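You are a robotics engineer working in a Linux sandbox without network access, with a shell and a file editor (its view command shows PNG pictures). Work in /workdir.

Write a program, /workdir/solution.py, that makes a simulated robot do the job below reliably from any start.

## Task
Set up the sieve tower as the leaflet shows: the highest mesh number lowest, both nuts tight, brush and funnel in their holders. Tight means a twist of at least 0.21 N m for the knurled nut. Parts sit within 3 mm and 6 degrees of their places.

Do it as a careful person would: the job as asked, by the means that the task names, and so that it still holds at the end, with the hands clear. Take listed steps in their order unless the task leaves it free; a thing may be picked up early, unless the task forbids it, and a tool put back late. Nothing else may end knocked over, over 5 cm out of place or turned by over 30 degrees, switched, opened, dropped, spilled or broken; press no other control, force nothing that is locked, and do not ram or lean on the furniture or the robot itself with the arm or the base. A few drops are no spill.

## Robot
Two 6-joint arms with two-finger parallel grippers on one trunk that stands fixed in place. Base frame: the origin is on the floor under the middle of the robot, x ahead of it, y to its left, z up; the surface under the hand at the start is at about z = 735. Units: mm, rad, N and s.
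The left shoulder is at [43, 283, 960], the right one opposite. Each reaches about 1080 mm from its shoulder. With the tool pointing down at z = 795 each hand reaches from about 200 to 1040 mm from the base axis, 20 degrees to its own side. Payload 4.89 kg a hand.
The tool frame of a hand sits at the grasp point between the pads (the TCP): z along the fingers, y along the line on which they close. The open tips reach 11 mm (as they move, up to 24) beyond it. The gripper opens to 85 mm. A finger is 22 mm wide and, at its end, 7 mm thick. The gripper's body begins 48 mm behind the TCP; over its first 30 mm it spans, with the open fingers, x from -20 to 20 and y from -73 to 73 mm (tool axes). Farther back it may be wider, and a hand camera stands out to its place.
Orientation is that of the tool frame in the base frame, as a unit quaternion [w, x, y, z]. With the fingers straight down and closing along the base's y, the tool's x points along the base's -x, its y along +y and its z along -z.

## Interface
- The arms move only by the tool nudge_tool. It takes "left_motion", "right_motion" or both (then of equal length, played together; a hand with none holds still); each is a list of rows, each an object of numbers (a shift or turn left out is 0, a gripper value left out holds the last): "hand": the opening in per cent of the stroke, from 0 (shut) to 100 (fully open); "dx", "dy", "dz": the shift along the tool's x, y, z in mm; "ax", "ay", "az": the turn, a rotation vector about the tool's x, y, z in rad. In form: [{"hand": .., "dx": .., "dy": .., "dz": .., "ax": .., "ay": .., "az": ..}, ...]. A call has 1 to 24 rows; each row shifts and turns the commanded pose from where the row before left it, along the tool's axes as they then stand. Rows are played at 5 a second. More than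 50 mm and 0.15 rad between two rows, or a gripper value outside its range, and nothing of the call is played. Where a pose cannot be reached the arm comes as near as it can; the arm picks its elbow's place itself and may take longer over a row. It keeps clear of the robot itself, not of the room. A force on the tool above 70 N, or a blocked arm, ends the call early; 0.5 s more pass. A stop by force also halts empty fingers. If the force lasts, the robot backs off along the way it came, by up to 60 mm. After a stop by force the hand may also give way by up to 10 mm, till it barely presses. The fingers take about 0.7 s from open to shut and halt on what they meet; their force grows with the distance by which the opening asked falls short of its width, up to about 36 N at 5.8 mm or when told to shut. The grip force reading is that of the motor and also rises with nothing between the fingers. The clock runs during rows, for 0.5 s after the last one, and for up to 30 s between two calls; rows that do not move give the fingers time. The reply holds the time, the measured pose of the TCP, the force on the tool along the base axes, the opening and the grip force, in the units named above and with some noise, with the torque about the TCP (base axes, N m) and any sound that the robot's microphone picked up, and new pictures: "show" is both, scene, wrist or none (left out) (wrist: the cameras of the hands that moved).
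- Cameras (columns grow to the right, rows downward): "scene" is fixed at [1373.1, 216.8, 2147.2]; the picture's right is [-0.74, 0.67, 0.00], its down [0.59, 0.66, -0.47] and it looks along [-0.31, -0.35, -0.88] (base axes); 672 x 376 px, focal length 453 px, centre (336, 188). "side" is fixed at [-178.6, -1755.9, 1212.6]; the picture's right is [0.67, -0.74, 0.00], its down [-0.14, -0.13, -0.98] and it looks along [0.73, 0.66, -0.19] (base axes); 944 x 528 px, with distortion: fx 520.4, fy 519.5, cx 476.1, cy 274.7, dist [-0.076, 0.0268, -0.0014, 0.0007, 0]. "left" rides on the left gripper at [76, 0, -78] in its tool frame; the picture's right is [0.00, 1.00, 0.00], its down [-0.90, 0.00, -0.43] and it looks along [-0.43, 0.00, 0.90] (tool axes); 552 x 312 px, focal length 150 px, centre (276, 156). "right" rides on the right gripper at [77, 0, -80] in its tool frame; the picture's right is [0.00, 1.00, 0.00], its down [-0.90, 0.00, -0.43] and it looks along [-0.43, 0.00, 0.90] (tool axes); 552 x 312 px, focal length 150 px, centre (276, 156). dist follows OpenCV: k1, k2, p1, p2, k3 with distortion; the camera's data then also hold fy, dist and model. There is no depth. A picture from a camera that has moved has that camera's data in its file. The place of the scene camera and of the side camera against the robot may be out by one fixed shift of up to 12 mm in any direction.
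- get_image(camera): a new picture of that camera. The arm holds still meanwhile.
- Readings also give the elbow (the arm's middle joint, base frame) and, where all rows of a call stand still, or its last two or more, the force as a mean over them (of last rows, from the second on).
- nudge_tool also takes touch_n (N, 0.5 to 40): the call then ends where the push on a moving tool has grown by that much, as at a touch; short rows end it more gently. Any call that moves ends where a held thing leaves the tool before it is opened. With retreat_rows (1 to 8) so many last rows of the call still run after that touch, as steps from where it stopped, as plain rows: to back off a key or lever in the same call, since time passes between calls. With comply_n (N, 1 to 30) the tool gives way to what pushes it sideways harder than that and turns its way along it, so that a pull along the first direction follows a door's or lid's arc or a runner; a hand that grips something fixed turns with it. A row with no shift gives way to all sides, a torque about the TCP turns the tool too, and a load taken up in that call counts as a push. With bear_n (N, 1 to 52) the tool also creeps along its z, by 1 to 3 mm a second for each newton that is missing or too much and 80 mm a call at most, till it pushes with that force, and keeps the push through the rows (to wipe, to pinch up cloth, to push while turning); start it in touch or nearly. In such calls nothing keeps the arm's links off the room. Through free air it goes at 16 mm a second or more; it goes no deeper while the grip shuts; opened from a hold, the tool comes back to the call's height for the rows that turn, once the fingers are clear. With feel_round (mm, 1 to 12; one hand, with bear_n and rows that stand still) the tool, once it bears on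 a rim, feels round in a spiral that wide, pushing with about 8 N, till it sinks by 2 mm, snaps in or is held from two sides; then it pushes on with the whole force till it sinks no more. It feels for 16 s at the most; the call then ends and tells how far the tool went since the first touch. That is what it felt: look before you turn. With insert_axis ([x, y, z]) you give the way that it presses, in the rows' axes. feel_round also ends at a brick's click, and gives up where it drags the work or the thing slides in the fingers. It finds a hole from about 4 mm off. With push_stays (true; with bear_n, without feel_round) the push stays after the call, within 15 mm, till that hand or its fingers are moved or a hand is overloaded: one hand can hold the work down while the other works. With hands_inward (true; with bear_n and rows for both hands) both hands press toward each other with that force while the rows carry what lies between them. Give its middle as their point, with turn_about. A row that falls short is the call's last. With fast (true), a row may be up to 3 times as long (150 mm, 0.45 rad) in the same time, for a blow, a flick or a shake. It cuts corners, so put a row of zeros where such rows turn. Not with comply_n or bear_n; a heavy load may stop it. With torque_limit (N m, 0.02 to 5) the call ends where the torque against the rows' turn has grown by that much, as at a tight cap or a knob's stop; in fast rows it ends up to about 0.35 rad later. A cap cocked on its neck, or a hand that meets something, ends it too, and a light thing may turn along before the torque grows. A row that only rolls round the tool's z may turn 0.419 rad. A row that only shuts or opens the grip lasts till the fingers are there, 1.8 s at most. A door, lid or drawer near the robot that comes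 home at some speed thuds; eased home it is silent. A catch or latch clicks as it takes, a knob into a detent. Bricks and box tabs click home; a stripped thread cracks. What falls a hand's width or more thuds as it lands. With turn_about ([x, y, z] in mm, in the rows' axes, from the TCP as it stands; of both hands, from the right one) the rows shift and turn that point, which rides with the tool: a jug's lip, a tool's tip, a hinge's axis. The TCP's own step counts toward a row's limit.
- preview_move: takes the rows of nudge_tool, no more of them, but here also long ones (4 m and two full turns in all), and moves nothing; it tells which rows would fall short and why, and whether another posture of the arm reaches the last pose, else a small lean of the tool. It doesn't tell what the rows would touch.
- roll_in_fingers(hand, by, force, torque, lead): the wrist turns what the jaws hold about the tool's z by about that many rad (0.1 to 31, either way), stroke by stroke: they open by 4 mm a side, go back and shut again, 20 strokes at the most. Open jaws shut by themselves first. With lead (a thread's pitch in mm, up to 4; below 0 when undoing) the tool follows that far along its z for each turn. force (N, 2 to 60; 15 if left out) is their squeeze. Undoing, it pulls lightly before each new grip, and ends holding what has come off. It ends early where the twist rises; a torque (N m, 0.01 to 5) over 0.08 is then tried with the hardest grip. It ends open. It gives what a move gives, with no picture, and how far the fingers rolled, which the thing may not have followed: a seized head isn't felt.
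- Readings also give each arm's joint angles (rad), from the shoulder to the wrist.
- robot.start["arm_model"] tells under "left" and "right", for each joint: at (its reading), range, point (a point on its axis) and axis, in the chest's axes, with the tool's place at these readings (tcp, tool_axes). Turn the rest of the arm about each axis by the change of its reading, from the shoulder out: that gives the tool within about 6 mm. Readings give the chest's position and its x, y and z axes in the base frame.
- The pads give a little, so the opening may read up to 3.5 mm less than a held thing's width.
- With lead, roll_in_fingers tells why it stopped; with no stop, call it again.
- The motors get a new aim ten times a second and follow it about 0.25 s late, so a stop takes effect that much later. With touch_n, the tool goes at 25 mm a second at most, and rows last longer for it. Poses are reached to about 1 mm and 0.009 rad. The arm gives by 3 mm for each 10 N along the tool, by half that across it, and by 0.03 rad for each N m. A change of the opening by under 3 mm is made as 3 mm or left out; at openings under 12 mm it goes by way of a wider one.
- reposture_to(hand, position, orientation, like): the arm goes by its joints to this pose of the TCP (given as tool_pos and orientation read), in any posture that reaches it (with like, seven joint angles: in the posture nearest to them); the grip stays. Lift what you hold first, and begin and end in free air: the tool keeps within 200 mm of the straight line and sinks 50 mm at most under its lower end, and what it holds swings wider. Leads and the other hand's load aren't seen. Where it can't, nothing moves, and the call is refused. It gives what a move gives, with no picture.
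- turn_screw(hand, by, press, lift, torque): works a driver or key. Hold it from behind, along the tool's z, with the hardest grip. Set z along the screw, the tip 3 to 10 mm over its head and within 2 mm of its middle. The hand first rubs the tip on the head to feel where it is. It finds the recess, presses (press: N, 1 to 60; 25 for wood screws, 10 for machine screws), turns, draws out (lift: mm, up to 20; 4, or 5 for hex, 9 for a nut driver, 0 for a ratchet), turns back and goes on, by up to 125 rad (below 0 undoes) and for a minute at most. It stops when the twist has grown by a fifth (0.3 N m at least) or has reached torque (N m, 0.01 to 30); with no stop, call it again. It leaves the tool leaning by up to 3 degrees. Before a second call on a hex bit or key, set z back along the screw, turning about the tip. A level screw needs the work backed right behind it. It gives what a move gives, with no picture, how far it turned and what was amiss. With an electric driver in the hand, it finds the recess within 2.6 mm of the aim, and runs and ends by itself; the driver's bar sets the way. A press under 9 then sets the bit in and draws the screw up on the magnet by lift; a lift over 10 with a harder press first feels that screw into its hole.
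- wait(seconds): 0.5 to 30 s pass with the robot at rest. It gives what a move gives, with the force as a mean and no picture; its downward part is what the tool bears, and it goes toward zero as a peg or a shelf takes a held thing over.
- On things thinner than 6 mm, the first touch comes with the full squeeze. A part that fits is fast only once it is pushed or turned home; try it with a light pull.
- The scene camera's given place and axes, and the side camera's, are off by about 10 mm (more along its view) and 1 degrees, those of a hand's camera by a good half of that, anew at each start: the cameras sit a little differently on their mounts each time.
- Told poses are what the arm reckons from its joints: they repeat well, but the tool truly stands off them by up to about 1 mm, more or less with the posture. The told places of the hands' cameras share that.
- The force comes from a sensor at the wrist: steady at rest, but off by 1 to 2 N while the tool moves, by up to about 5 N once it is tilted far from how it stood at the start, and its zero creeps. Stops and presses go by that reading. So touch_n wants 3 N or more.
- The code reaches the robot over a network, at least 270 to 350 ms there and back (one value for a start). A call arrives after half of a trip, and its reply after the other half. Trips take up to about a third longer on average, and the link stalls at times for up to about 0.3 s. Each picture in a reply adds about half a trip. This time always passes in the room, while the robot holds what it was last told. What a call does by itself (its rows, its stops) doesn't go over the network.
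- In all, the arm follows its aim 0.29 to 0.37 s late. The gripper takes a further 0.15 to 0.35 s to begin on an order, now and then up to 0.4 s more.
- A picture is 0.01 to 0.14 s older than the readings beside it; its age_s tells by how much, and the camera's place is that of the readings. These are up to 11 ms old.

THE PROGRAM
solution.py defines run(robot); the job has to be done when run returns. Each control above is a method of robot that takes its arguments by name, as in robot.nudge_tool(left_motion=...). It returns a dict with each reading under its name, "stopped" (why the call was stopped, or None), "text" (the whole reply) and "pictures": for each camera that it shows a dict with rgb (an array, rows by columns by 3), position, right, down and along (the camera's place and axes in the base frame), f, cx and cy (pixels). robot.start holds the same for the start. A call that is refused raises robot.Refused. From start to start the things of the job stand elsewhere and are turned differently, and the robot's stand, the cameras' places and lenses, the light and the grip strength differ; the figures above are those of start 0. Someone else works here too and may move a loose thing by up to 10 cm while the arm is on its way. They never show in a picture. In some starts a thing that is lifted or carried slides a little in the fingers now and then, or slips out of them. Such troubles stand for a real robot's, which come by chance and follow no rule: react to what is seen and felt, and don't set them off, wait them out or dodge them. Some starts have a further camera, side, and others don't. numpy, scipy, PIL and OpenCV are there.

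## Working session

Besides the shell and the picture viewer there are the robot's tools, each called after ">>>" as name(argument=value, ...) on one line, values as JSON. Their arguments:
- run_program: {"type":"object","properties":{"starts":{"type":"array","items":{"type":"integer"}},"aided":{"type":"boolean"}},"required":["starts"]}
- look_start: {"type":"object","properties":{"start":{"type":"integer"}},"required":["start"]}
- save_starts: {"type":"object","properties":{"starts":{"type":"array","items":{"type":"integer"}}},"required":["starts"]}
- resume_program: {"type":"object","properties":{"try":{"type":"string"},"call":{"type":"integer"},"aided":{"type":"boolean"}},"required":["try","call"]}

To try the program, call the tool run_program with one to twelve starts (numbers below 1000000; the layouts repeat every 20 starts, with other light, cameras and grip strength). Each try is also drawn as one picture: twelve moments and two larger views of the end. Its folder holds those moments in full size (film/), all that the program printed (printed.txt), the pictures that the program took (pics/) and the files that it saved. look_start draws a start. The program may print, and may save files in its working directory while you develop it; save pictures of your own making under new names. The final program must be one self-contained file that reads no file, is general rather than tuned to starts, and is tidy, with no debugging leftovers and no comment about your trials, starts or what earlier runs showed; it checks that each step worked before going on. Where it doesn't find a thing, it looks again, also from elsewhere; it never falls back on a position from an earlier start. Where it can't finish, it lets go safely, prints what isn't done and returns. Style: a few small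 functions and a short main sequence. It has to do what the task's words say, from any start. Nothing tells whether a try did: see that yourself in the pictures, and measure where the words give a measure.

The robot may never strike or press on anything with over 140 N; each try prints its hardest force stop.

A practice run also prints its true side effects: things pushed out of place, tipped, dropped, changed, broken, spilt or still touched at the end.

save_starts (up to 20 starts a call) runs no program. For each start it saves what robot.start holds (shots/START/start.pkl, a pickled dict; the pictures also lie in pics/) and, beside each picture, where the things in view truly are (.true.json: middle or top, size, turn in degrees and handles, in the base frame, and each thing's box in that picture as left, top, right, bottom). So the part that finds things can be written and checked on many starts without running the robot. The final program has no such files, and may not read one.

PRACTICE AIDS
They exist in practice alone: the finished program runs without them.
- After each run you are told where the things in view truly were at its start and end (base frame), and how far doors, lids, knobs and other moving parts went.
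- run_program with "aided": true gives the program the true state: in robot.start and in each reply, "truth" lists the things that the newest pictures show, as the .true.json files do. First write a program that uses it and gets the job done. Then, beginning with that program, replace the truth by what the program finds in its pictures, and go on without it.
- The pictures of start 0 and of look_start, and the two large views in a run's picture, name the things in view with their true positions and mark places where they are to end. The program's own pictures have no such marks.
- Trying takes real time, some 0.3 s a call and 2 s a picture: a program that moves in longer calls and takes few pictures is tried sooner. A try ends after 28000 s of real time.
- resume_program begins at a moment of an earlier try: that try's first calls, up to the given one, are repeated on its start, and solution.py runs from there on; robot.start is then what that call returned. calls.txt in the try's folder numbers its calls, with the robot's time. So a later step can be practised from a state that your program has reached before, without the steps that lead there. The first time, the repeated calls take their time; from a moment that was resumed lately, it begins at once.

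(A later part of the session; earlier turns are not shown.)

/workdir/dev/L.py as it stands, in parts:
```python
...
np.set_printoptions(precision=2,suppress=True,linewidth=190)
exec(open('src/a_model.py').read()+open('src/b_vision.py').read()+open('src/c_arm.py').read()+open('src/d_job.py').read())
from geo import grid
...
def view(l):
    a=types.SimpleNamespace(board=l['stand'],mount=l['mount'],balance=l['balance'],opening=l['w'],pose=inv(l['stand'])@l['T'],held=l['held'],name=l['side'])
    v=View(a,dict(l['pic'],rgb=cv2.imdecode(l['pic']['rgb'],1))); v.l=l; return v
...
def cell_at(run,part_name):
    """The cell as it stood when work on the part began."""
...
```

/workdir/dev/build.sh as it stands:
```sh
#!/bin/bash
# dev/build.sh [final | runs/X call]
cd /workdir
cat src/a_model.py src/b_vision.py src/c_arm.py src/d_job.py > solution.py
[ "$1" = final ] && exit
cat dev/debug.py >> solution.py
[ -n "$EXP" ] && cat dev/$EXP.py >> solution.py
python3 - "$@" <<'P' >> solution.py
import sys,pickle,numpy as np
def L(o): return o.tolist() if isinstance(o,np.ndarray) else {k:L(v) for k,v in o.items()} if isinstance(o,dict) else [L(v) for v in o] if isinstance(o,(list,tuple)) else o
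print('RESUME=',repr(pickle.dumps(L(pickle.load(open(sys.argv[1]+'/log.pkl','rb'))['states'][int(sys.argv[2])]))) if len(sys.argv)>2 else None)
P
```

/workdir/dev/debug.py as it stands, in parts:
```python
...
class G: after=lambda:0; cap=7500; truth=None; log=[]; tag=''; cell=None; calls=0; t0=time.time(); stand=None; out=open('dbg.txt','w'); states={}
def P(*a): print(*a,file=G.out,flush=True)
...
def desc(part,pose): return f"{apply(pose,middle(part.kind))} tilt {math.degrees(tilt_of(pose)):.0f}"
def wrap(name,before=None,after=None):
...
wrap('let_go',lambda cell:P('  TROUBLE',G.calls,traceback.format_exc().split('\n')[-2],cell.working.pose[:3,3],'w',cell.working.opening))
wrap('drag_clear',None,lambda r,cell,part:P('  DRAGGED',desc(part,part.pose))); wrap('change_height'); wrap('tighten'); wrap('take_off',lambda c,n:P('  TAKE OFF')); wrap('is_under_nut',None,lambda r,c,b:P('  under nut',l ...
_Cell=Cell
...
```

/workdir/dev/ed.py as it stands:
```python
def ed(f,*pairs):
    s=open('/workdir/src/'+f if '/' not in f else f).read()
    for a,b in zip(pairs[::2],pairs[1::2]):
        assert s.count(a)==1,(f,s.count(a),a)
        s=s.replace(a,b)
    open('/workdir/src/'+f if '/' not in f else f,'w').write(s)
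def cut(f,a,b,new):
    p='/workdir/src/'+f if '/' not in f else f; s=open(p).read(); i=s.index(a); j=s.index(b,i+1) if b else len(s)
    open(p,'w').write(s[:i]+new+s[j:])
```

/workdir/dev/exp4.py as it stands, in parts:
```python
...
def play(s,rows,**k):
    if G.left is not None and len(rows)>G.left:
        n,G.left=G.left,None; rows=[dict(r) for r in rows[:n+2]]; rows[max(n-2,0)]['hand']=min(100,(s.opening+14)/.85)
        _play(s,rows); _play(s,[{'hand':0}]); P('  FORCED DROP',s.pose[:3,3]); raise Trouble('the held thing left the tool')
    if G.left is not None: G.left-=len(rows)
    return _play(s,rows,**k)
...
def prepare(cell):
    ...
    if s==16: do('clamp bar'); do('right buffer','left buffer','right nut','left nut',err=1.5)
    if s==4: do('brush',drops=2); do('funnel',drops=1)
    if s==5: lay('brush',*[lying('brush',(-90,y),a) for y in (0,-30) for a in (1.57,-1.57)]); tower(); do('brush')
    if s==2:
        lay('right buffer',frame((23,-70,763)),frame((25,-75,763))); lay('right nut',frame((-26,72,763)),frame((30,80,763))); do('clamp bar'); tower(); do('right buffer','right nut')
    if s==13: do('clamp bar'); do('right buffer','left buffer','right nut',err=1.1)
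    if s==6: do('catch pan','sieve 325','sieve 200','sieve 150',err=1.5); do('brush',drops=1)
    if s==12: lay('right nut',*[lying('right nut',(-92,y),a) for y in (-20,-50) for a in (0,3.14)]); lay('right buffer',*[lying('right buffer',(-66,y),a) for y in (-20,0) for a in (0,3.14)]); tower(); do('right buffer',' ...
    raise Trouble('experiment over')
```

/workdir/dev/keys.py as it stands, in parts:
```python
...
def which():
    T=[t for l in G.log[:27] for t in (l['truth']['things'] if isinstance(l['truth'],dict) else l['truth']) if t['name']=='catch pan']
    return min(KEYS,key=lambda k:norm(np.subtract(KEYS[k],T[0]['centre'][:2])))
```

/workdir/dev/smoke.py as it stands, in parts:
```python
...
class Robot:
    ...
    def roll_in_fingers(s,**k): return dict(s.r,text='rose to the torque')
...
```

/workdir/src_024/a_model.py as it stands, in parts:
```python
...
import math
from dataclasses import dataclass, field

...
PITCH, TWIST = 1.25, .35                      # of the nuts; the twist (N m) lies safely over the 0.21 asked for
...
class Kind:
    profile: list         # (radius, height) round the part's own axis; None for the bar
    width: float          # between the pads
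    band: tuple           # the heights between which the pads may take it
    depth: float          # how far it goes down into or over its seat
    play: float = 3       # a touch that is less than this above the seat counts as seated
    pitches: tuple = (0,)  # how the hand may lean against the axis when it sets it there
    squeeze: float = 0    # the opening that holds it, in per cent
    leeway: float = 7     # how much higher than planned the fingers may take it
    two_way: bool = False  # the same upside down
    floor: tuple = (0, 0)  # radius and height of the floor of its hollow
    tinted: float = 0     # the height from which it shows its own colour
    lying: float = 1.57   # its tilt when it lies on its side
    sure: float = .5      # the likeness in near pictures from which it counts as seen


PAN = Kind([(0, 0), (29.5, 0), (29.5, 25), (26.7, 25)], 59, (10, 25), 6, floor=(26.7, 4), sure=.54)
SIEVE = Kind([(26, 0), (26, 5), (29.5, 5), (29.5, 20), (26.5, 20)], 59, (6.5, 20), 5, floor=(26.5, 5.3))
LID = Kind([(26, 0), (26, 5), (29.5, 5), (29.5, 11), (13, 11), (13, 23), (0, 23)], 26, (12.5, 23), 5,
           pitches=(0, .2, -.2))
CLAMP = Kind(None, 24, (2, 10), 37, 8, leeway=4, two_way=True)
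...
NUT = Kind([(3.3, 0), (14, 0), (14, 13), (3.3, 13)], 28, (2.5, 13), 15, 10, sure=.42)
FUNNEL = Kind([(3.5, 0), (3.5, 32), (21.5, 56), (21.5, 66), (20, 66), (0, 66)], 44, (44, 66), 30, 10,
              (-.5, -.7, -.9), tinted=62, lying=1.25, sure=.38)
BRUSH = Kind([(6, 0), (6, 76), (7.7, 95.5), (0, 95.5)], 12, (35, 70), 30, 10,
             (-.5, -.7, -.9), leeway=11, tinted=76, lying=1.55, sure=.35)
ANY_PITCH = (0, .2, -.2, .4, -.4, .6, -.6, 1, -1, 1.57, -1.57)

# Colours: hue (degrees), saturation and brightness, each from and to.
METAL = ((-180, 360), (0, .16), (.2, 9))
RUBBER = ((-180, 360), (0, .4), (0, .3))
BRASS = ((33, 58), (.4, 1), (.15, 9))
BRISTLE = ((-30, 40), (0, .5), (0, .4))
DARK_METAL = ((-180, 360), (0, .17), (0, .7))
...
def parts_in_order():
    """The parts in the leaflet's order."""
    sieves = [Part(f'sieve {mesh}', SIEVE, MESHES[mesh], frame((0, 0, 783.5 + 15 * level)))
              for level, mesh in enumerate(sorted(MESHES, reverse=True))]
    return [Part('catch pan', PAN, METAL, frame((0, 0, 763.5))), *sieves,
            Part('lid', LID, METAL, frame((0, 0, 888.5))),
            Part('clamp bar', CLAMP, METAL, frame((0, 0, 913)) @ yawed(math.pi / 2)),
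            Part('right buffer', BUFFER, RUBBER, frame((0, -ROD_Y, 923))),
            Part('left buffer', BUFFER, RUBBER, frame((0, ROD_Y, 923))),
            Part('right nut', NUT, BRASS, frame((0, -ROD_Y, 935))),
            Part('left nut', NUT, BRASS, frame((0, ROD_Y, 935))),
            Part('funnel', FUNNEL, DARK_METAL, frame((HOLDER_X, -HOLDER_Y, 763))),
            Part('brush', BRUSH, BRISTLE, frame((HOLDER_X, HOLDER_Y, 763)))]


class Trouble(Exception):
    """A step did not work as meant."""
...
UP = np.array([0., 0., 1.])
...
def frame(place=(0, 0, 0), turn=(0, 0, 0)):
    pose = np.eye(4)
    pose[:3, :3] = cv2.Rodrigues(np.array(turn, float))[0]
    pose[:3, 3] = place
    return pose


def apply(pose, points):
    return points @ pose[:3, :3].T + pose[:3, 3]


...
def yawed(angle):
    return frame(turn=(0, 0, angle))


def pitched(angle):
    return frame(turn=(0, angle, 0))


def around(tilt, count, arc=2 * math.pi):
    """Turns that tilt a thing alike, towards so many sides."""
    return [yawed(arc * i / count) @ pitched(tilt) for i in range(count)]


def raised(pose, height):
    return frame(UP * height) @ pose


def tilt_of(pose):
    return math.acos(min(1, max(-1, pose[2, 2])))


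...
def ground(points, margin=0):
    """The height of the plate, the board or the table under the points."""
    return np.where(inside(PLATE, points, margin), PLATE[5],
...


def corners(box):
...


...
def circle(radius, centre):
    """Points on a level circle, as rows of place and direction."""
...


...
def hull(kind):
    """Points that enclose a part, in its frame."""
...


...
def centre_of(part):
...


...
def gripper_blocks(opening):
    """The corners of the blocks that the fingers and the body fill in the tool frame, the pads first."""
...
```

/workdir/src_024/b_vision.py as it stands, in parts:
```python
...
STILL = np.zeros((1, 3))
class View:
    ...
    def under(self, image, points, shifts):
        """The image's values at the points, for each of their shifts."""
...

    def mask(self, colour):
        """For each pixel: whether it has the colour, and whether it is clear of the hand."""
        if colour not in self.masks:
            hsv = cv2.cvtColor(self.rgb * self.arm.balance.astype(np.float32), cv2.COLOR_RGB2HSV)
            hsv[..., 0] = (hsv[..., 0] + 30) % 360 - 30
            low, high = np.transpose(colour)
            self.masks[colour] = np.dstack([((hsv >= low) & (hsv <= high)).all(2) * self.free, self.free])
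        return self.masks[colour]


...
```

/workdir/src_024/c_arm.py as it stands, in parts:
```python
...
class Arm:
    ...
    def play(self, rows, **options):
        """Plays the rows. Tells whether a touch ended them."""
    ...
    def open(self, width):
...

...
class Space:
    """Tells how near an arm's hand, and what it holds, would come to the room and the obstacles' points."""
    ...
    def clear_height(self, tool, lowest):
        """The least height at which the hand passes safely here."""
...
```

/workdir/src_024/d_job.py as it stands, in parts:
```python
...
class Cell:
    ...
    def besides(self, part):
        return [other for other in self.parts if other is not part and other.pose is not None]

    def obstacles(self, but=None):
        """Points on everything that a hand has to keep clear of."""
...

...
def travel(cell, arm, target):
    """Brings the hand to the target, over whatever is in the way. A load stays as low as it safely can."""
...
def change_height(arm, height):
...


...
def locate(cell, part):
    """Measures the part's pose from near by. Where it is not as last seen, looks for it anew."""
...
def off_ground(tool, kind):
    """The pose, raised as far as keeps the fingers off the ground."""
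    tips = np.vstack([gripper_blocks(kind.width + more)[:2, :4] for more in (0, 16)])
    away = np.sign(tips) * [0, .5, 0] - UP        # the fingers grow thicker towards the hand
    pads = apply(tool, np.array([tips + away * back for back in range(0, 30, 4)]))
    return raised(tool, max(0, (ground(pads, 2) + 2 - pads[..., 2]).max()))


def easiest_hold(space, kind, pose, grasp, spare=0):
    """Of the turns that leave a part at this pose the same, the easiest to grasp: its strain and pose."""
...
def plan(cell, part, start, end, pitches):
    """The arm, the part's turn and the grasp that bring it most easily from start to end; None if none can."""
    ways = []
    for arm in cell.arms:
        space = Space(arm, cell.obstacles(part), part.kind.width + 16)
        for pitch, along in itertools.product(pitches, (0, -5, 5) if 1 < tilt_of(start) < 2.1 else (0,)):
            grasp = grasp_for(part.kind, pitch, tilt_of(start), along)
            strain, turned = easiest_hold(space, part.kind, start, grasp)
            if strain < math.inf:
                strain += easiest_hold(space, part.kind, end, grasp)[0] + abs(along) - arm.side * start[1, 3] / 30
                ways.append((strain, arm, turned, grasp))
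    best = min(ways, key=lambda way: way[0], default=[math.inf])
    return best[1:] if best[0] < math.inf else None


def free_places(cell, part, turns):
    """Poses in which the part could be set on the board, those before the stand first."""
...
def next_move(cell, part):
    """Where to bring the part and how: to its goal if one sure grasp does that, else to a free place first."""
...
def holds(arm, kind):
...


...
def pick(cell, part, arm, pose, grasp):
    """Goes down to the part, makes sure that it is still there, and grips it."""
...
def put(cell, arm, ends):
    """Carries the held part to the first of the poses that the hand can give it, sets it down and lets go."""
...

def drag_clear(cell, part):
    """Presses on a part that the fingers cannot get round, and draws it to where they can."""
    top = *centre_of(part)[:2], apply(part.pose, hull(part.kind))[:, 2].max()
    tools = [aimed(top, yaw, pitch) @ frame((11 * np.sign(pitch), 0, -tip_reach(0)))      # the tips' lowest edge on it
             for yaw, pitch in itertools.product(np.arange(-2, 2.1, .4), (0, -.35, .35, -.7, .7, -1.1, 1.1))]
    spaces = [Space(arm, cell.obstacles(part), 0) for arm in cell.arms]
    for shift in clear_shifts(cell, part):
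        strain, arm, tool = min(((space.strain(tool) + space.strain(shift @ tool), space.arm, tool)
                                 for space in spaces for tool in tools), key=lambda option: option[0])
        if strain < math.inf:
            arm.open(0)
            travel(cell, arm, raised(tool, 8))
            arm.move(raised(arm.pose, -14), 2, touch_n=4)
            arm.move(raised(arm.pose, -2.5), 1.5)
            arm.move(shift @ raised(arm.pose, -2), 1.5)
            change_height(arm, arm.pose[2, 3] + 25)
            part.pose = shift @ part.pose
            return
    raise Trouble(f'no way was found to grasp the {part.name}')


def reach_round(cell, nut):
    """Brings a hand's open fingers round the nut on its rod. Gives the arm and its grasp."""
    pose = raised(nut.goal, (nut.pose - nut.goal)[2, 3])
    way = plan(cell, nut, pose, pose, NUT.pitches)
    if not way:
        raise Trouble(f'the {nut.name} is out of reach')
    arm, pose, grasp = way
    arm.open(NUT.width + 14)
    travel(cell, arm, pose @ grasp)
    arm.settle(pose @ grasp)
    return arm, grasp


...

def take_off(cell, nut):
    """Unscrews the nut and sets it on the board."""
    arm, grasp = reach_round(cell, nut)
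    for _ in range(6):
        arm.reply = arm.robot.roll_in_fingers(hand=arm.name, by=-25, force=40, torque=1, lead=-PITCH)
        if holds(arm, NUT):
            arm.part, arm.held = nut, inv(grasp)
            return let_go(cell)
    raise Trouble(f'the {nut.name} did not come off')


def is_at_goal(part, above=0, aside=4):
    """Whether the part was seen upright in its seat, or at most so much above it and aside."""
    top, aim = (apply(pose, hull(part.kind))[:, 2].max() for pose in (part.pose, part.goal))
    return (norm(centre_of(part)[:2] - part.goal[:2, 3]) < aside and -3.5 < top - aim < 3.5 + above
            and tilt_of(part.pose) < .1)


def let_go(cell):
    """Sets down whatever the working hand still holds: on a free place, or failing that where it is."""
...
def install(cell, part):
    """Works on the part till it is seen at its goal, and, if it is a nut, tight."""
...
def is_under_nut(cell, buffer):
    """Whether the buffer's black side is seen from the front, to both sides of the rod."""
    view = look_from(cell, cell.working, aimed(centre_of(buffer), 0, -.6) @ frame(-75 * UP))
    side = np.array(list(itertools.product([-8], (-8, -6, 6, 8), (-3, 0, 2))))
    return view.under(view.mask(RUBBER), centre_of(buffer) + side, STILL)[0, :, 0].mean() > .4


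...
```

View /workdir/v/a.png

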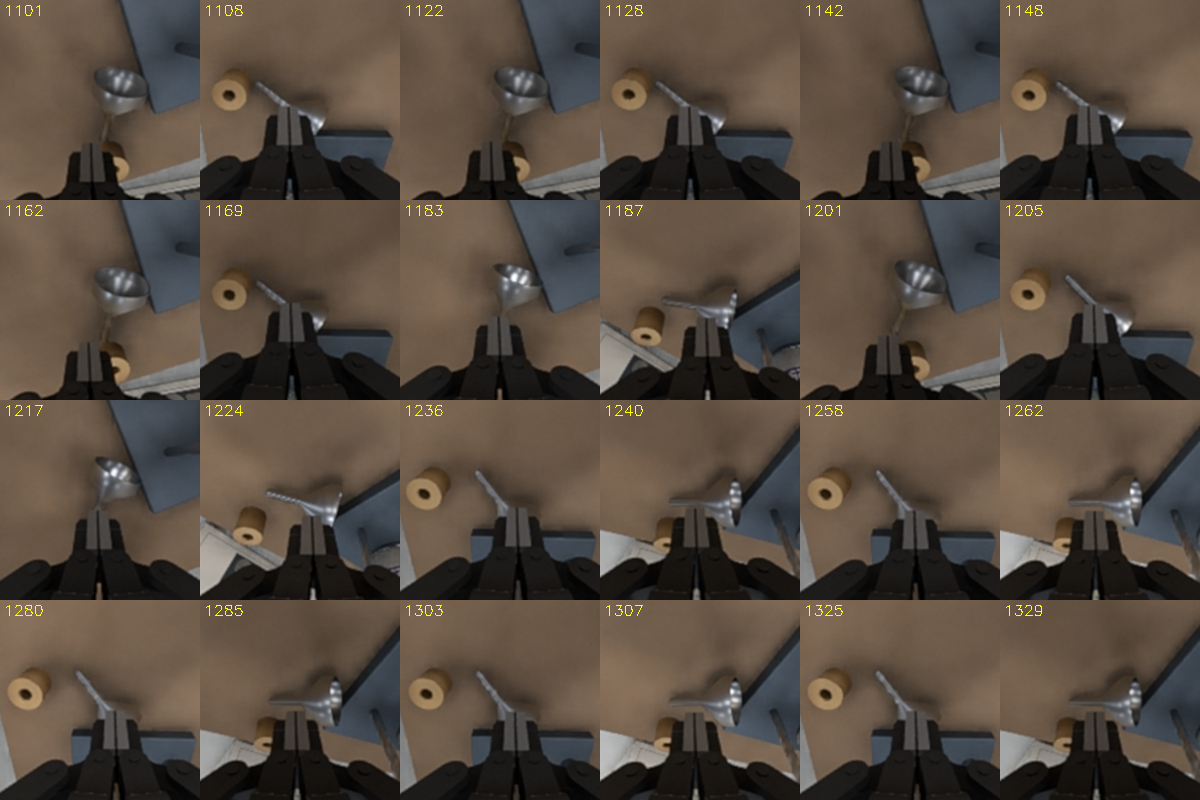

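```bash
cd /workdir; cat dev/t10.py | cut -c1-250; grep -h -E "SOUND|left the tool" runs/01[5-8]*/dbg.txt runs/022*/dbg.txt | grep TROUBLE | sed 's/.*in row/row/;s/(.*tool//' | tr '\n' ';' | cut -c1-1500
```

```text
# planner on dropped parts
exec(open('/workdir/dev/L.py').read())
rng=np.random.default_rng(int(sys.argv[2]))
def drag_ok(cell,part):
    class Stop(Exception): pass
    def stop(*a): raise Stop
    for a in cell.arms: a.open=stop
    try: drag_clear(cell,part)
    except Stop: return True
    except Trouble: return False
for name,turn in {'b':[('brush',1.55)],'n':[('left nut',math.pi/2),('left buffer',math.pi/2),('left nut',0)],'f':[('funnel',1.25),('funnel',math.pi)],'l':[('lid',math.pi),('lid',2.4),('sieve 40',math.pi),('sieve 40',math.pi/2),('catch pan',math.pi)]}
  for k in range(int(sys.argv[3])):
    cell,part=cell_at('018_start%d'%rng.choice([21,23,27,31,33]),name)
    while True:
        side=1 if 'sieve' in name or 'pan' in name else -1
        spot=np.array([rng.uniform(-240,140),side*rng.uniform(0,370),0])
        if sys.argv[1]=='n' and k%2: spot[:2]=rng.uniform(-100,70),rng.uniform(-125,125)
        pose=frame(spot)@yawed(rng.uniform(0,6.28))@pitched(turn)@frame(-middle(part.kind)); f=apply(pose,hull(part.kind))
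        if np.ptp(ground(f))>0: continue
        pose=raised(pose,ground(f)[0]-f[:,2].min()); f=apply(pose,hull(part.kind))
        if cdist(f,cell.obstacles(part)).min()>3 and norm(spot)>40 and f[:,0].max()<150: break
    part.pose=pose; txt=f'{name} {spot[:2].round()} axis {pose[:3,2].round(1)}'; t=time.time()
    for j in range(4):
        m=next_move(cell,part)
        if not m: txt+=' NONE drag %s'%drag_ok(cell,part); break
        end,(arm,pose,grasp)=m; sp=Space(arm,cell.obstacles(part),part.kind.width+16); s2,e=easiest_hold(sp,part.kind,end,grasp); A=np.degrees(angles_of(pose@grasp)); B=np.degrees(angles_of(e@grasp))
        txt+=f" {arm.name[0]}({norm(A[:2]):.0f},{A[2]:.0f} r{(off_ground(pose@grasp,part.kind)-pose@grasp)[2,3]:.0f})>({norm(B[:2]):.0f},{B[2]:.0f} r{(off_ground(e@grasp,part.kind)-e@grasp)[2,3]:.0f}) t{math.degrees(tilt_of(end)):.0f}"; part.pose=end
        if np.allclose(end,part.goal): txt+=' GOAL'; break
        if .5<tilt_of(end)<.9: part.pose=frame((*centre_of(part)[:2],747))
    print(txt,'%.0fs'%(time.time()-t),flush=True)
row 8 ; the commanded pose is now the measured one [-63.6 197.9 818.1] w 1.6;row 2 ; the commanded pose is now the measured one [ -54.1 -195.2  935.2] w 0.0;row 2 ; the commanded pose is now the measured one [ -1.2 -69.1 997.5] w 0.0;row 10 ; the commanded pose is now the measured one [ -45.3 -185.5  815.4] w 15.1;row 7 ; the commanded pose is now the measured one [-179.2 -104.   826. ] w 0.0;row 2 ; the commanded pose is now the measured one [  0.5  73.9 997.1] w 0.0;row 3 ; the commanded pose is now the measured one [  12.2   71.8 1022.4] w 0.0;row 4 ; the commanded pose is now the measured one [ 60.2 205.6 884. ] w 6.9;row 7 ; the commanded pose is now the measured one [-71.1 194.1 995.7] w 2.4;row 4 ; the commanded pose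 is now the measured one [  41.5 -206.   857.5] w 0.0;row 3 ; the commanded pose is now the measured one [  38.7 -205.4  845.8] w 0.0;row 2 ; the commanded pose is now the measured one [-118.1   10.9  876.6] w 15.4;row 2 ; the commanded pose is now the measured one [ -32.7 -153.6  906.3] w 15.5;row 2 ; the commanded pose is now the measured one [-118.5   11.1  846.7] w 0.0;row 3 ; the commanded pose is now the measured one [  72.8 -252.2  816.7] w 0.0;row 5 ; the commanded pose is now the measured one [ -26.2 -159.5  989. ] w 0.0;row 7 ; the commanded pose is now the measured one [-50.1 160.7 918.1] w 0.0;row 6 ; the commanded pose is now the measured one [ -40.1 -151.4  989.5] w 12.8;
```

```bash
cd /workdir; export OMP_NUM_THREADS=1; python3 - <<'E'
import sys; sys.path.insert(0,'dev')
from ed import *
ed('a_model.py','from dataclasses import dataclass, field','from dataclasses import dataclass, field, replace',
'''BRUSH = Kind(''','''SPOUT = replace(FUNNEL, width=7, band=(6, 30), pitches=(1.25, -1.25, 1.57, -1.57, 1.9, -1.9))   # the funnel, held there
BRUSH = Kind(''')
ed('b_vision.py','''            hsv[..., 0] = (hsv[..., 0] + 30) % 360 - 30
''','''            hsv[..., 0] = (hsv[..., 0] + 30) % 360 - 30
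            hsv[..., 1] *= hsv[..., 2] > .1       # the tint of black is only grain
''')
ed('d_job.py','if other is not part and other.pose is not None]','if other.pose is not None and (part is None or other.name != part.name)]',
'''        return [other for other in self.parts if other.pose is not None and (part is None or other.name != part.name)]''',
'''        return [other for other in self.parts if other.pose is not None and not (part and part.name == other.name)]''',
'''    return view.under(view.mask(RUBBER), centre_of(buffer) + side, STILL)[0, :, 0].mean() > .4''',
'''    return np.median(view.under(view.lab, centre_of(buffer) + side, STILL)[..., 0]) < 30''',
'''    top = *centre_of(part)[:2], apply(part.pose, hull(part.kind))[:, 2].max()
''','''    body = apply(part.pose, hull(part.kind))
    top = *body[body[:, 2] > body[:, 2].max() - 3, :2].mean(0), body[:, 2].max()
''',
'''            change_height(arm, arm.pose[2, 3] + 25)
''','''            change_height(arm, arm.pose[2, 3] + 25)
            arm.open(60)                          # shut fingers would hide it
''',
'''def reach_round(cell, nut):''','''def pull_clear(cell, funnel):
    """Takes the lying funnel by its spout and lays it where its mouth can be grasped. Tells whether it could."""
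    spout = replace(funnel, kind=SPOUT)
    if 1 < tilt_of(funnel.pose) < 2.1 and plan(cell, spout, spout.pose, spout.pose, SPOUT.pitches):
        for rest in itertools.islice(free_places(cell, funnel, around(FUNNEL.lying, 6)), 50):
            way = plan(cell, spout, spout.pose, rest, SPOUT.pitches)
            if way and plan(cell, funnel, rest, funnel.goal, FUNNEL.pitches):
                pick(cell, spout, *way)
                put(cell, way[0], [rest])
                funnel.pose = rest
                return True
    return False


def reach_round(cell, nut):''',
'''            else:
                drag_clear(cell, part)
''','''            elif part.kind is not FUNNEL or not pull_clear(cell, part):
                drag_clear(cell, part)
''')
cut('d_job.py','def take_off','def is_at_goal','''def take_off(cell, nut):
    """Unscrews the nut and sets it on the board."""
    arm, grasp = reach_round(cell, nut)
    for _ in range(4):
        if not holds(arm, NUT):
            arm.reply = arm.robot.roll_in_fingers(hand=arm.name, by=-25, force=40, torque=1, lead=-PITCH)
    if not holds(arm, NUT) and locate(cell, nut) and not is_at_goal(nut):     # it rests loose on the rod's end
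        arm, grasp = reach_round(cell, nut)
        arm.play([{'hand': NUT.squeeze}])
    if not holds(arm, NUT):
        raise Trouble(f'the {nut.name} did not come off')
    arm.part, arm.held = nut, inv(grasp)
    let_go(cell)


''')
E
cat > dev/t30.py <<'E'
# planner on funnels / brushes dropped along their way, resting over edges too
exec(open('/workdir/dev/L.py').read())
rng=np.random.default_rng(int(sys.argv[2])); name=sys.argv[1]
class Stop(Exception): pass
def stop(*a): raise Stop
def tries(f,cell,part):
    for a in cell.arms: a.open=stop
    try: return f(cell,part)
    except Stop: return True
    except Trouble: return False
import collections; C=collections.Counter(); cells={r:cell_at(r,name) for r in ('022_start83','022_start89','022_start93','022_start81','022_start87')}
for k in range(int(sys.argv[3])):
    cell,part=cells[list(cells)[k%5]]; kind=part.kind; a=np.array([(77,-150),(57,-152),(-13,-155),(-72,-150)][rng.integers(4)] if name=='funnel' else (4,-305),float)
    while True:
        spot=a+np.clip(rng.uniform(-.5,1.5),0,1)*(part.goal[:2,3]-a)+rng.normal(0,30,2); yaw=rng.uniform(0,6.28); best=None
        com=UP*(45 if name=='funnel' else 45); H=hull(kind)
        if name=='brush': H=np.vstack([H]+[circle(6,(0,0,z))[::2,:3] for z in range(8,76,8)])
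        else: H=np.vstack([H]+[circle(r,(0,0,z))[::2,:3] for r,z in ((3.5,8),(3.5,16),(3.5,24),(9.5,40),(15.5,48))])
        for t in np.arange(.8,2.2,.02):
            pose=frame((*spot,0))@yawed(yaw)@pitched(t)@frame(-com); f=apply(pose,H); h=(ground(f)-f[:,2]).max()
            if best is None or h<best[0]: best=h,raised(pose,h)
        pose=best[1]; f=apply(pose,H)
        if cdist(f,cell.obstacles(part)).min()>5 and norm(f[:,:2],axis=1).min()>34 and f[:,0].max()<150: break
    part.pose=pose; t=time.time(); m=next_move(cell,part)
    r='goal' if m and np.allclose(m[0],part.goal) else 'stop' if m else 'spout' if name=='funnel' and tries(pull_clear,cell,part) else 'drag' if tries(drag_clear,cell,part) else 'NONE'
    C[r]+=1
    if r in ('drag','NONE','spout'): print(r,centre_of(part).round(),pose[:3,2].round(1),'%.0fs'%(time.time()-t),flush=True)
print(C)
E
(timeout 560 python3 dev/t30.py funnel 1 60 > /tmp/f.txt &  timeout 560 python3 dev/t30.py brush 1 60 > /tmp/b.txt; wait); cat /tmp/f.txt; echo; cat /tmp/b.txt
```

```text
drag [ -42. -114.  768.] [-0.3  0.8  0.6] 2s
drag [ -33. -103.  772.] [-0.9 -0.3  0.2] 4s
drag [  -5. -120.  760.] [-1.  -0.1  0.3] 3s
drag [-84. -53. 768.] [0.3 0.8 0.6] 3s
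spout [  -5. -124.  765.] [-0.8  0.4  0.4] 3s
drag [  41. -148.  760.] [-0.6  0.7  0.3] 12s
drag [ -47. -111.  767.] [-0.9  0.1  0.5] 4s
spout [-92. -94. 768.] [ 0.8 -0.3  0.5] 4s
drag [  53. -158.  760.] [-0.6  0.7  0.3] 11s
spout [ -76. -130.  760.] [0.9 0.1 0.3] 3s
spout [ 107. -134.  760.] [ 0.2 -0.9  0.3] 3s
spout [ -67. -101.  770.] [ 0.9 -0.2  0.4] 3s
spout [  27. -177.  760.] [-0.1  1.   0.3] 3s
spout [  34. -170.  760.] [ 0.7 -0.6  0.3] 4s
drag [  43. -108.  760.] [-0.7 -0.6  0.3] 2s
drag [ -24. -113.  768.] [0.8 0.3 0.5] 3s
spout [ -67. -120.  766.] [0.8 0.3 0.5] 3s
spout [  20. -144.  760.] [-0.9  0.1  0.3] 2s
drag [ -12. -112.  767.] [ 0.9 -0.3  0.1] 3s
NONE [-36. -66. 776.] [0.2 0.9 0.3] 4s
Counter({'stop': 23, 'goal': 17, 'drag': 10, 'spout': 9, 'NONE': 1})

NONE [  -0. -102.  767.] [ 0.9 -0.3 -0.2] 18s
drag [   8. -274.  754.] [-0.8  0.5  0. ] 2s
drag [-28.  78. 769.] [ 0.4  0.9 -0. ] 2s
drag [  16. -130.  754.] [-1. -0.  0.] 11s
drag [-83.  57. 766.] [0.1 1.  0.3] 3s
drag [-86. -17. 766.] [0.9 0.2 0.3] 3s
drag [ -18. -277.  754.] [0.9 0.5 0. ] 1s
drag [ -62. -115.  754.] [ 1.  -0.3  0. ] 10s
NONE [-36. -48. 770.] [-0.2  1.   0. ] 14s
drag [ -20. -285.  754.] [0.8 0.6 0. ] 2s
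NONE [-53.  27. 770.] [0.7 0.7 0. ] 10s
drag [-53.  84. 769.] [-1.  -0.1 -0. ] 2s
NONE [-40.  17. 770.] [0.3 1.  0. ] 10s
NONE [-20. -88. 769.] [-0.  1.  0.] 12s
drag [ -34. -108.  763.] [-1.  -0.2 -0.2] 13s
drag [-32. 129. 754.] [-0.9 -0.3  0. ] 2s
Counter({'stop': 23, 'goal': 21, 'drag': 11, 'NONE': 5})
```

```bash
cd /workdir; export OMP_NUM_THREADS=1; grep -n "width + 1[46]\|more in" src/*.py | cut -c1-150; python3 - <<'E'
import sys,re; sys.path.insert(0,'dev')
from ed import *
ed('a_model.py','''SPOUT = replace(FUNNEL, width=7, band=(6, 30), pitches=(1.25, -1.25, 1.57, -1.57, 1.9, -1.9))   # the funnel, held there
''','',
'''ANY_PITCH = (0, .2, -.2, .4, -.4, .6, -.6, 1, -1, 1.57, -1.57)
''','''ANY_PITCH = (0, .2, -.2, .4, -.4, .6, -.6, 1, -1, 1.57, -1.57)

# Other places at which a lying funnel or brush can be taken, if only to get it out of a tight spot.
SIDEWAYS = tuple(sign * pitch for pitch in (1.25, 1.57, 1.9, 2.2, 2.5) for sign in (1, -1))
OTHER_GRIPS = {FUNNEL: [replace(FUNNEL, width=7, band=(z, z), room=10, pitches=SIDEWAYS) for z in (18, 6)],
               BRUSH: [replace(BRUSH, band=(z, z), room=10, pitches=SIDEWAYS + ANY_PITCH[5:9]) for z in (52, 37, 65, 22, 7)]}
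''',
'''    sure: float = .5      # the likeness in near pictures from which it counts as seen
''','''    sure: float = .5      # the likeness in near pictures from which it counts as seen
    room: float = 16      # how much wider than it the fingers open

    @property
    def gape(self):
        return self.width + self.room
''')
s=open('src/d_job.py').read()
s=s.replace('kind.width + 16','kind.gape').replace('gripper_blocks(kind.width + more)[:2, :4] for more in (0, 16)','gripper_blocks(opening)[:2, :4] for opening in (kind.width, kind.gape)')
open('src/d_job.py','w').write(s)
cut('d_job.py','def pull_clear','def reach_round','''def pull_clear(cell, part):
    """Takes a lying funnel or brush wherever it can and lays it on a free place. Tells whether there was a way."""
    for grip in OTHER_GRIPS.get(part.kind, ()) if 1 < tilt_of(part.pose) < 2.1 else ():
        taken = replace(part, kind=grip)
        if not plan(cell, taken, part.pose, part.pose, grip.pitches):
            continue
        for rest in itertools.islice(free_places(cell, part, around(grip.lying, 6)), 50):
            way = plan(cell, taken, part.pose, rest, grip.pitches)
            if way and plan(cell, part, rest, part.goal, part.kind.pitches):
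                pick(cell, taken, *way)
                put(cell, way[0], [rest])
                part.pose = rest
                return True
    return False


''')
ed('d_job.py','elif part.kind is not FUNNEL or not pull_clear(cell, part):','elif not pull_clear(cell, part):')
ed('dev/t30.py',"if name=='funnel' and tries","if tries")
E
(timeout 560 python3 dev/t30.py funnel 1 60 > /tmp/f.txt &  timeout 560 python3 dev/t30.py brush 1 60 > /tmp/b.txt; wait); grep -v ^spout /tmp/f.txt; echo; grep -v ^spout /tmp/b.txt
```

```text
src/d_job.py:205:    tips = np.vstack([gripper_blocks(kind.width + more)[:2, :4] for more in (0, 16)])
src/d_job.py:229:        space = Space(arm, cell.obstacles(part), part.kind.width + 16)
src/d_job.py:296:    arm.open(kind.width + 16)
src/d_job.py:308:        arm.open(kind.width + 16)
src/d_job.py:357:    space = Space(arm, cell.obstacles(part), kind.width + 16)
src/d_job.py:373:    arm.open(kind.width + 16)
src/d_job.py:432:    arm.open(NUT.width + 14)
src/d_job.py:444:            arm.open(NUT.width + 14)
drag [ -42. -114.  768.] [-0.3  0.8  0.6] 2s
drag [ -33. -103.  772.] [-0.9 -0.3  0.2] 4s
drag [  -5. -120.  760.] [-1.  -0.1  0.3] 4s
drag [-84. -53. 768.] [0.3 0.8 0.6] 3s
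drag [  41. -148.  760.] [-0.6  0.7  0.3] 11s
drag [ -47. -111.  767.] [-0.9  0.1  0.5] 4s
drag [  53. -158.  760.] [-0.6  0.7  0.3] 13s
drag [  43. -108.  760.] [-0.7 -0.6  0.3] 2s
drag [ -24. -113.  768.] [0.8 0.3 0.5] 3s
drag [ -12. -112.  767.] [ 0.9 -0.3  0.1] 2s
NONE [-36. -66. 776.] [0.2 0.9 0.3] 5s
Counter({'stop': 23, 'goal': 17, 'drag': 10, 'spout': 9, 'NONE': 1})

NONE [  -0. -102.  767.] [ 0.9 -0.3 -0.2] 20s
drag [-28.  78. 769.] [ 0.4  0.9 -0. ] 6s
drag [-83.  57. 766.] [0.1 1.  0.3] 7s
NONE [-36. -48. 770.] [-0.2  1.   0. ] 21s
NONE [-53.  27. 770.] [0.7 0.7 0. ] 15s
drag [-53.  84. 769.] [-1.  -0.1 -0. ] 5s
NONE [-40.  17. 770.] [0.3 1.  0. ] 16s
drag [ -34. -108.  763.] [-1.  -0.2 -0.2] 10s
Counter({'stop': 23, 'goal': 21, 'spout': 8, 'NONE': 4, 'drag': 4})
```

```bash
cd /workdir; export OMP_NUM_THREADS=1; python3 - <<'E'
import sys,re; sys.path.insert(0,'dev')
from ed import *
cut('a_model.py','SIDEWAYS = ','\n# Colours','''SIDEWAYS = tuple(sign * pitch for pitch in (1.25, 1.57, 1.9, 2.2, 2.5) for sign in (1, -1))
OTHER_GRIPS = {FUNNEL: [replace(FUNNEL, width=7, band=(z, z), room=10, pitches=SIDEWAYS) for z in (18, 6)],
               BRUSH: [replace(BRUSH, band=(z, z), room=10, pitches=(*SIDEWAYS, .6, -.6, 1, -1))
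                       for z in (52, 37, 65, 22, 7)]}
''')
ed('dev/debug.py',"wrap('change_height');","wrap('pull_clear',None,lambda r,cell,part:P('  PULLED',r,desc(part,part.pose))); wrap('change_height');")
E
grep -n "gape" src/d_job.py | cut -c1-140
cat > dev/exp6.py <<'E'

exec(open('/workdir/dev/keys.py').read()) if False else None
G.cap=6000; G.drop=None; G.n=0
_prepare=prepare; _put=put
class Done(Exception): pass
def tighten(cell,nut): raise Done
def drop(cell,arm,home):
    part=arm.part; rng=np.random.default_rng(G.calls); u=rng.uniform(-.4,1.4); kind=part.kind
    space=Space(arm,cell.obstacles(part),kind.gape); end=easiest_hold(space,kind,part.goal,inv(arm.held),3)[1]
    tool=end@inv(arm.held); tool=frame((*(np.clip(1-u,0,1)*(home-part.goal[:2,3])),0))@tool
    body=hull(kind); load=[apply(arm.held,corners(np.ravel([body.min(0),body.max(0)],'F')))]
    low=Space(arm,cell.obstacles(part),arm.opening+14,load).clear_height(tool,830)
    z=max(low,rng.uniform(850,1000)) if u<0 or u>1 else max(low,990) if kind in (FUNNEL,BRUSH) else low
    travel(cell,arm,raised(tool,z-tool[2,3])); arm.play([{'hand':min(100,(arm.opening+10)/.85)},{'hand':0}])
    P('  FORCED DROP u %.1f'%u,arm.pose[:3,3]); raise Trouble('the held thing left the tool')
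def put(cell,arm,ends):
    if G.drop is not None and isinstance(ends,list) and np.allclose(ends[0],arm.part.goal):
        home,G.drop=G.drop,None; drop(cell,arm,home)
    return _put(cell,arm,ends)
def prepare(cell):
    _prepare(cell); N={p.name:p for p in cell.parts}; home={p.name:centre_of(p)[:2] for p in cell.parts}; s=which(); P('  LAYOUT',s)
    def do(p):
        try: install(cell,p)
        except Done: p.placed=True
        except Trouble as t: P('  GAVE UP',t); p.pose=None; return False
        return True
    def cycle(n,count):
        p=N[n]
        for i in range(count):
            if p.pose is None: return
            if not p.placed: G.drop=home[n]
            else:
                G.part=n; P('== take',n); locate(cell,p); way=plan(cell,p,p.pose,p.goal,p.kind.pitches); p.placed=False
                try: pick(cell,p,*way); drop(cell,way[0],home[n])
                except Trouble: let_go(cell)
            ok=do(p); G.drop=None; P('  RESULT',n,ok)
    for p in cell.parts[:10]: do(p)
    if s in (1,4,9,13):
        for n in ('right buffer','left buffer','right nut','left nut'): cycle(n,3)
        cycle('funnel',9)
    else:
        for p in cell.parts[10:12]: do(p)
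        if s%2:
            for k in range(9): cycle('funnel',2); cycle('brush',1)
        else:
            for k in range(9): cycle('brush',1); cycle('funnel',1)
    raise Trouble('experiment over')
E
sed -i '/^exec(open/d' dev/exp6.py; cat dev/keys.py >> dev/exp6.py; sed -i 's/G.log\[:27\]/G.log[:29]/' dev/exp6.py; EXP=exp6 dev/build.sh; time python3 dev/smoke.py smoke_start37 35; tail -5 /tmp/smoke/dbg.txt | cut -c1-200
```

```text
205:    tips = np.vstack([gripper_blocks(opening)[:2, :4] for opening in (kind.width, kind.gape)])
229:        space = Space(arm, cell.obstacles(part), part.kind.gape)
296:    arm.open(kind.gape)
308:        arm.open(kind.gape)
357:    space = Space(arm, cell.obstacles(part), kind.gape)
373:    arm.open(kind.gape)
reached picture 35
  picked 31 w 58.5 shift [-0.3  0.1 -0. ] err [-0.5  0.3  0.4] truetilt 0
  hold 32 w 58.5 change [0. 0. 0. 0. 0. 0.] err [-0.3 -1.5 -0.1] truetilt 1 angles [-0. -0. 45.]
  seated touches 1 [-5.] [ 0. -0. -5.] F [0.0, 0.0, 0.0]
  located [33, 34] right [  0.3   0.4 776.4] tilt 1 like 0.74 ex 0.74 err [ 0.  -0.1  0.3] truetilt 0 GOAL
== sieve 325 call 148 clock 0 real 90
real	1m30.485s
user	1m30.003s
sys	0m2.039s
```

```bash
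cd /workdir; export OMP_NUM_THREADS=1; python3 - <<'E'
import sys; sys.path.insert(0,'dev')
from ed import *
ed('dev/exp6.py',"locate(cell,p); way=plan(cell,p,p.pose,p.goal,p.kind.pitches); p.placed=False\n","way=locate(cell,p) and plan(cell,p,p.pose,p.goal,p.kind.pitches)\n                if not way: P('  NO TAKE'); return\n                p.placed=False\n",
"            if p.pose is None: return\n","            if p.pose is None or time.time()-G.t0>5400: return\n")
E
EXP=exp6 dev/build.sh; python3 dev/smoke.py smoke_start37 33 "G.drop=np.array([-100,100.])"; tail -5 /tmp/smoke/dbg.txt | cut -c1-200; rm -rf src_025; cp -r src src_025
```

```text
catch pan: the held thing left the tool
reached picture 33
  picked 31 w 58.5 shift [-0.3  0.1 -0. ] err [-0.5  0.3  0.4] truetilt 0
  FORCED DROP u -0.3 [-100.   100.   881.4]
  TROUBLE 133 sol.Trouble: the held thing left the tool [-100.   100.   881.4] w 58.5
  MISS [32, 33] [-155.3  129.2  775.7] tilt 86 like 0.01 err [-155.6  127.6   -0.1] truetilt 0
  survey 152
```

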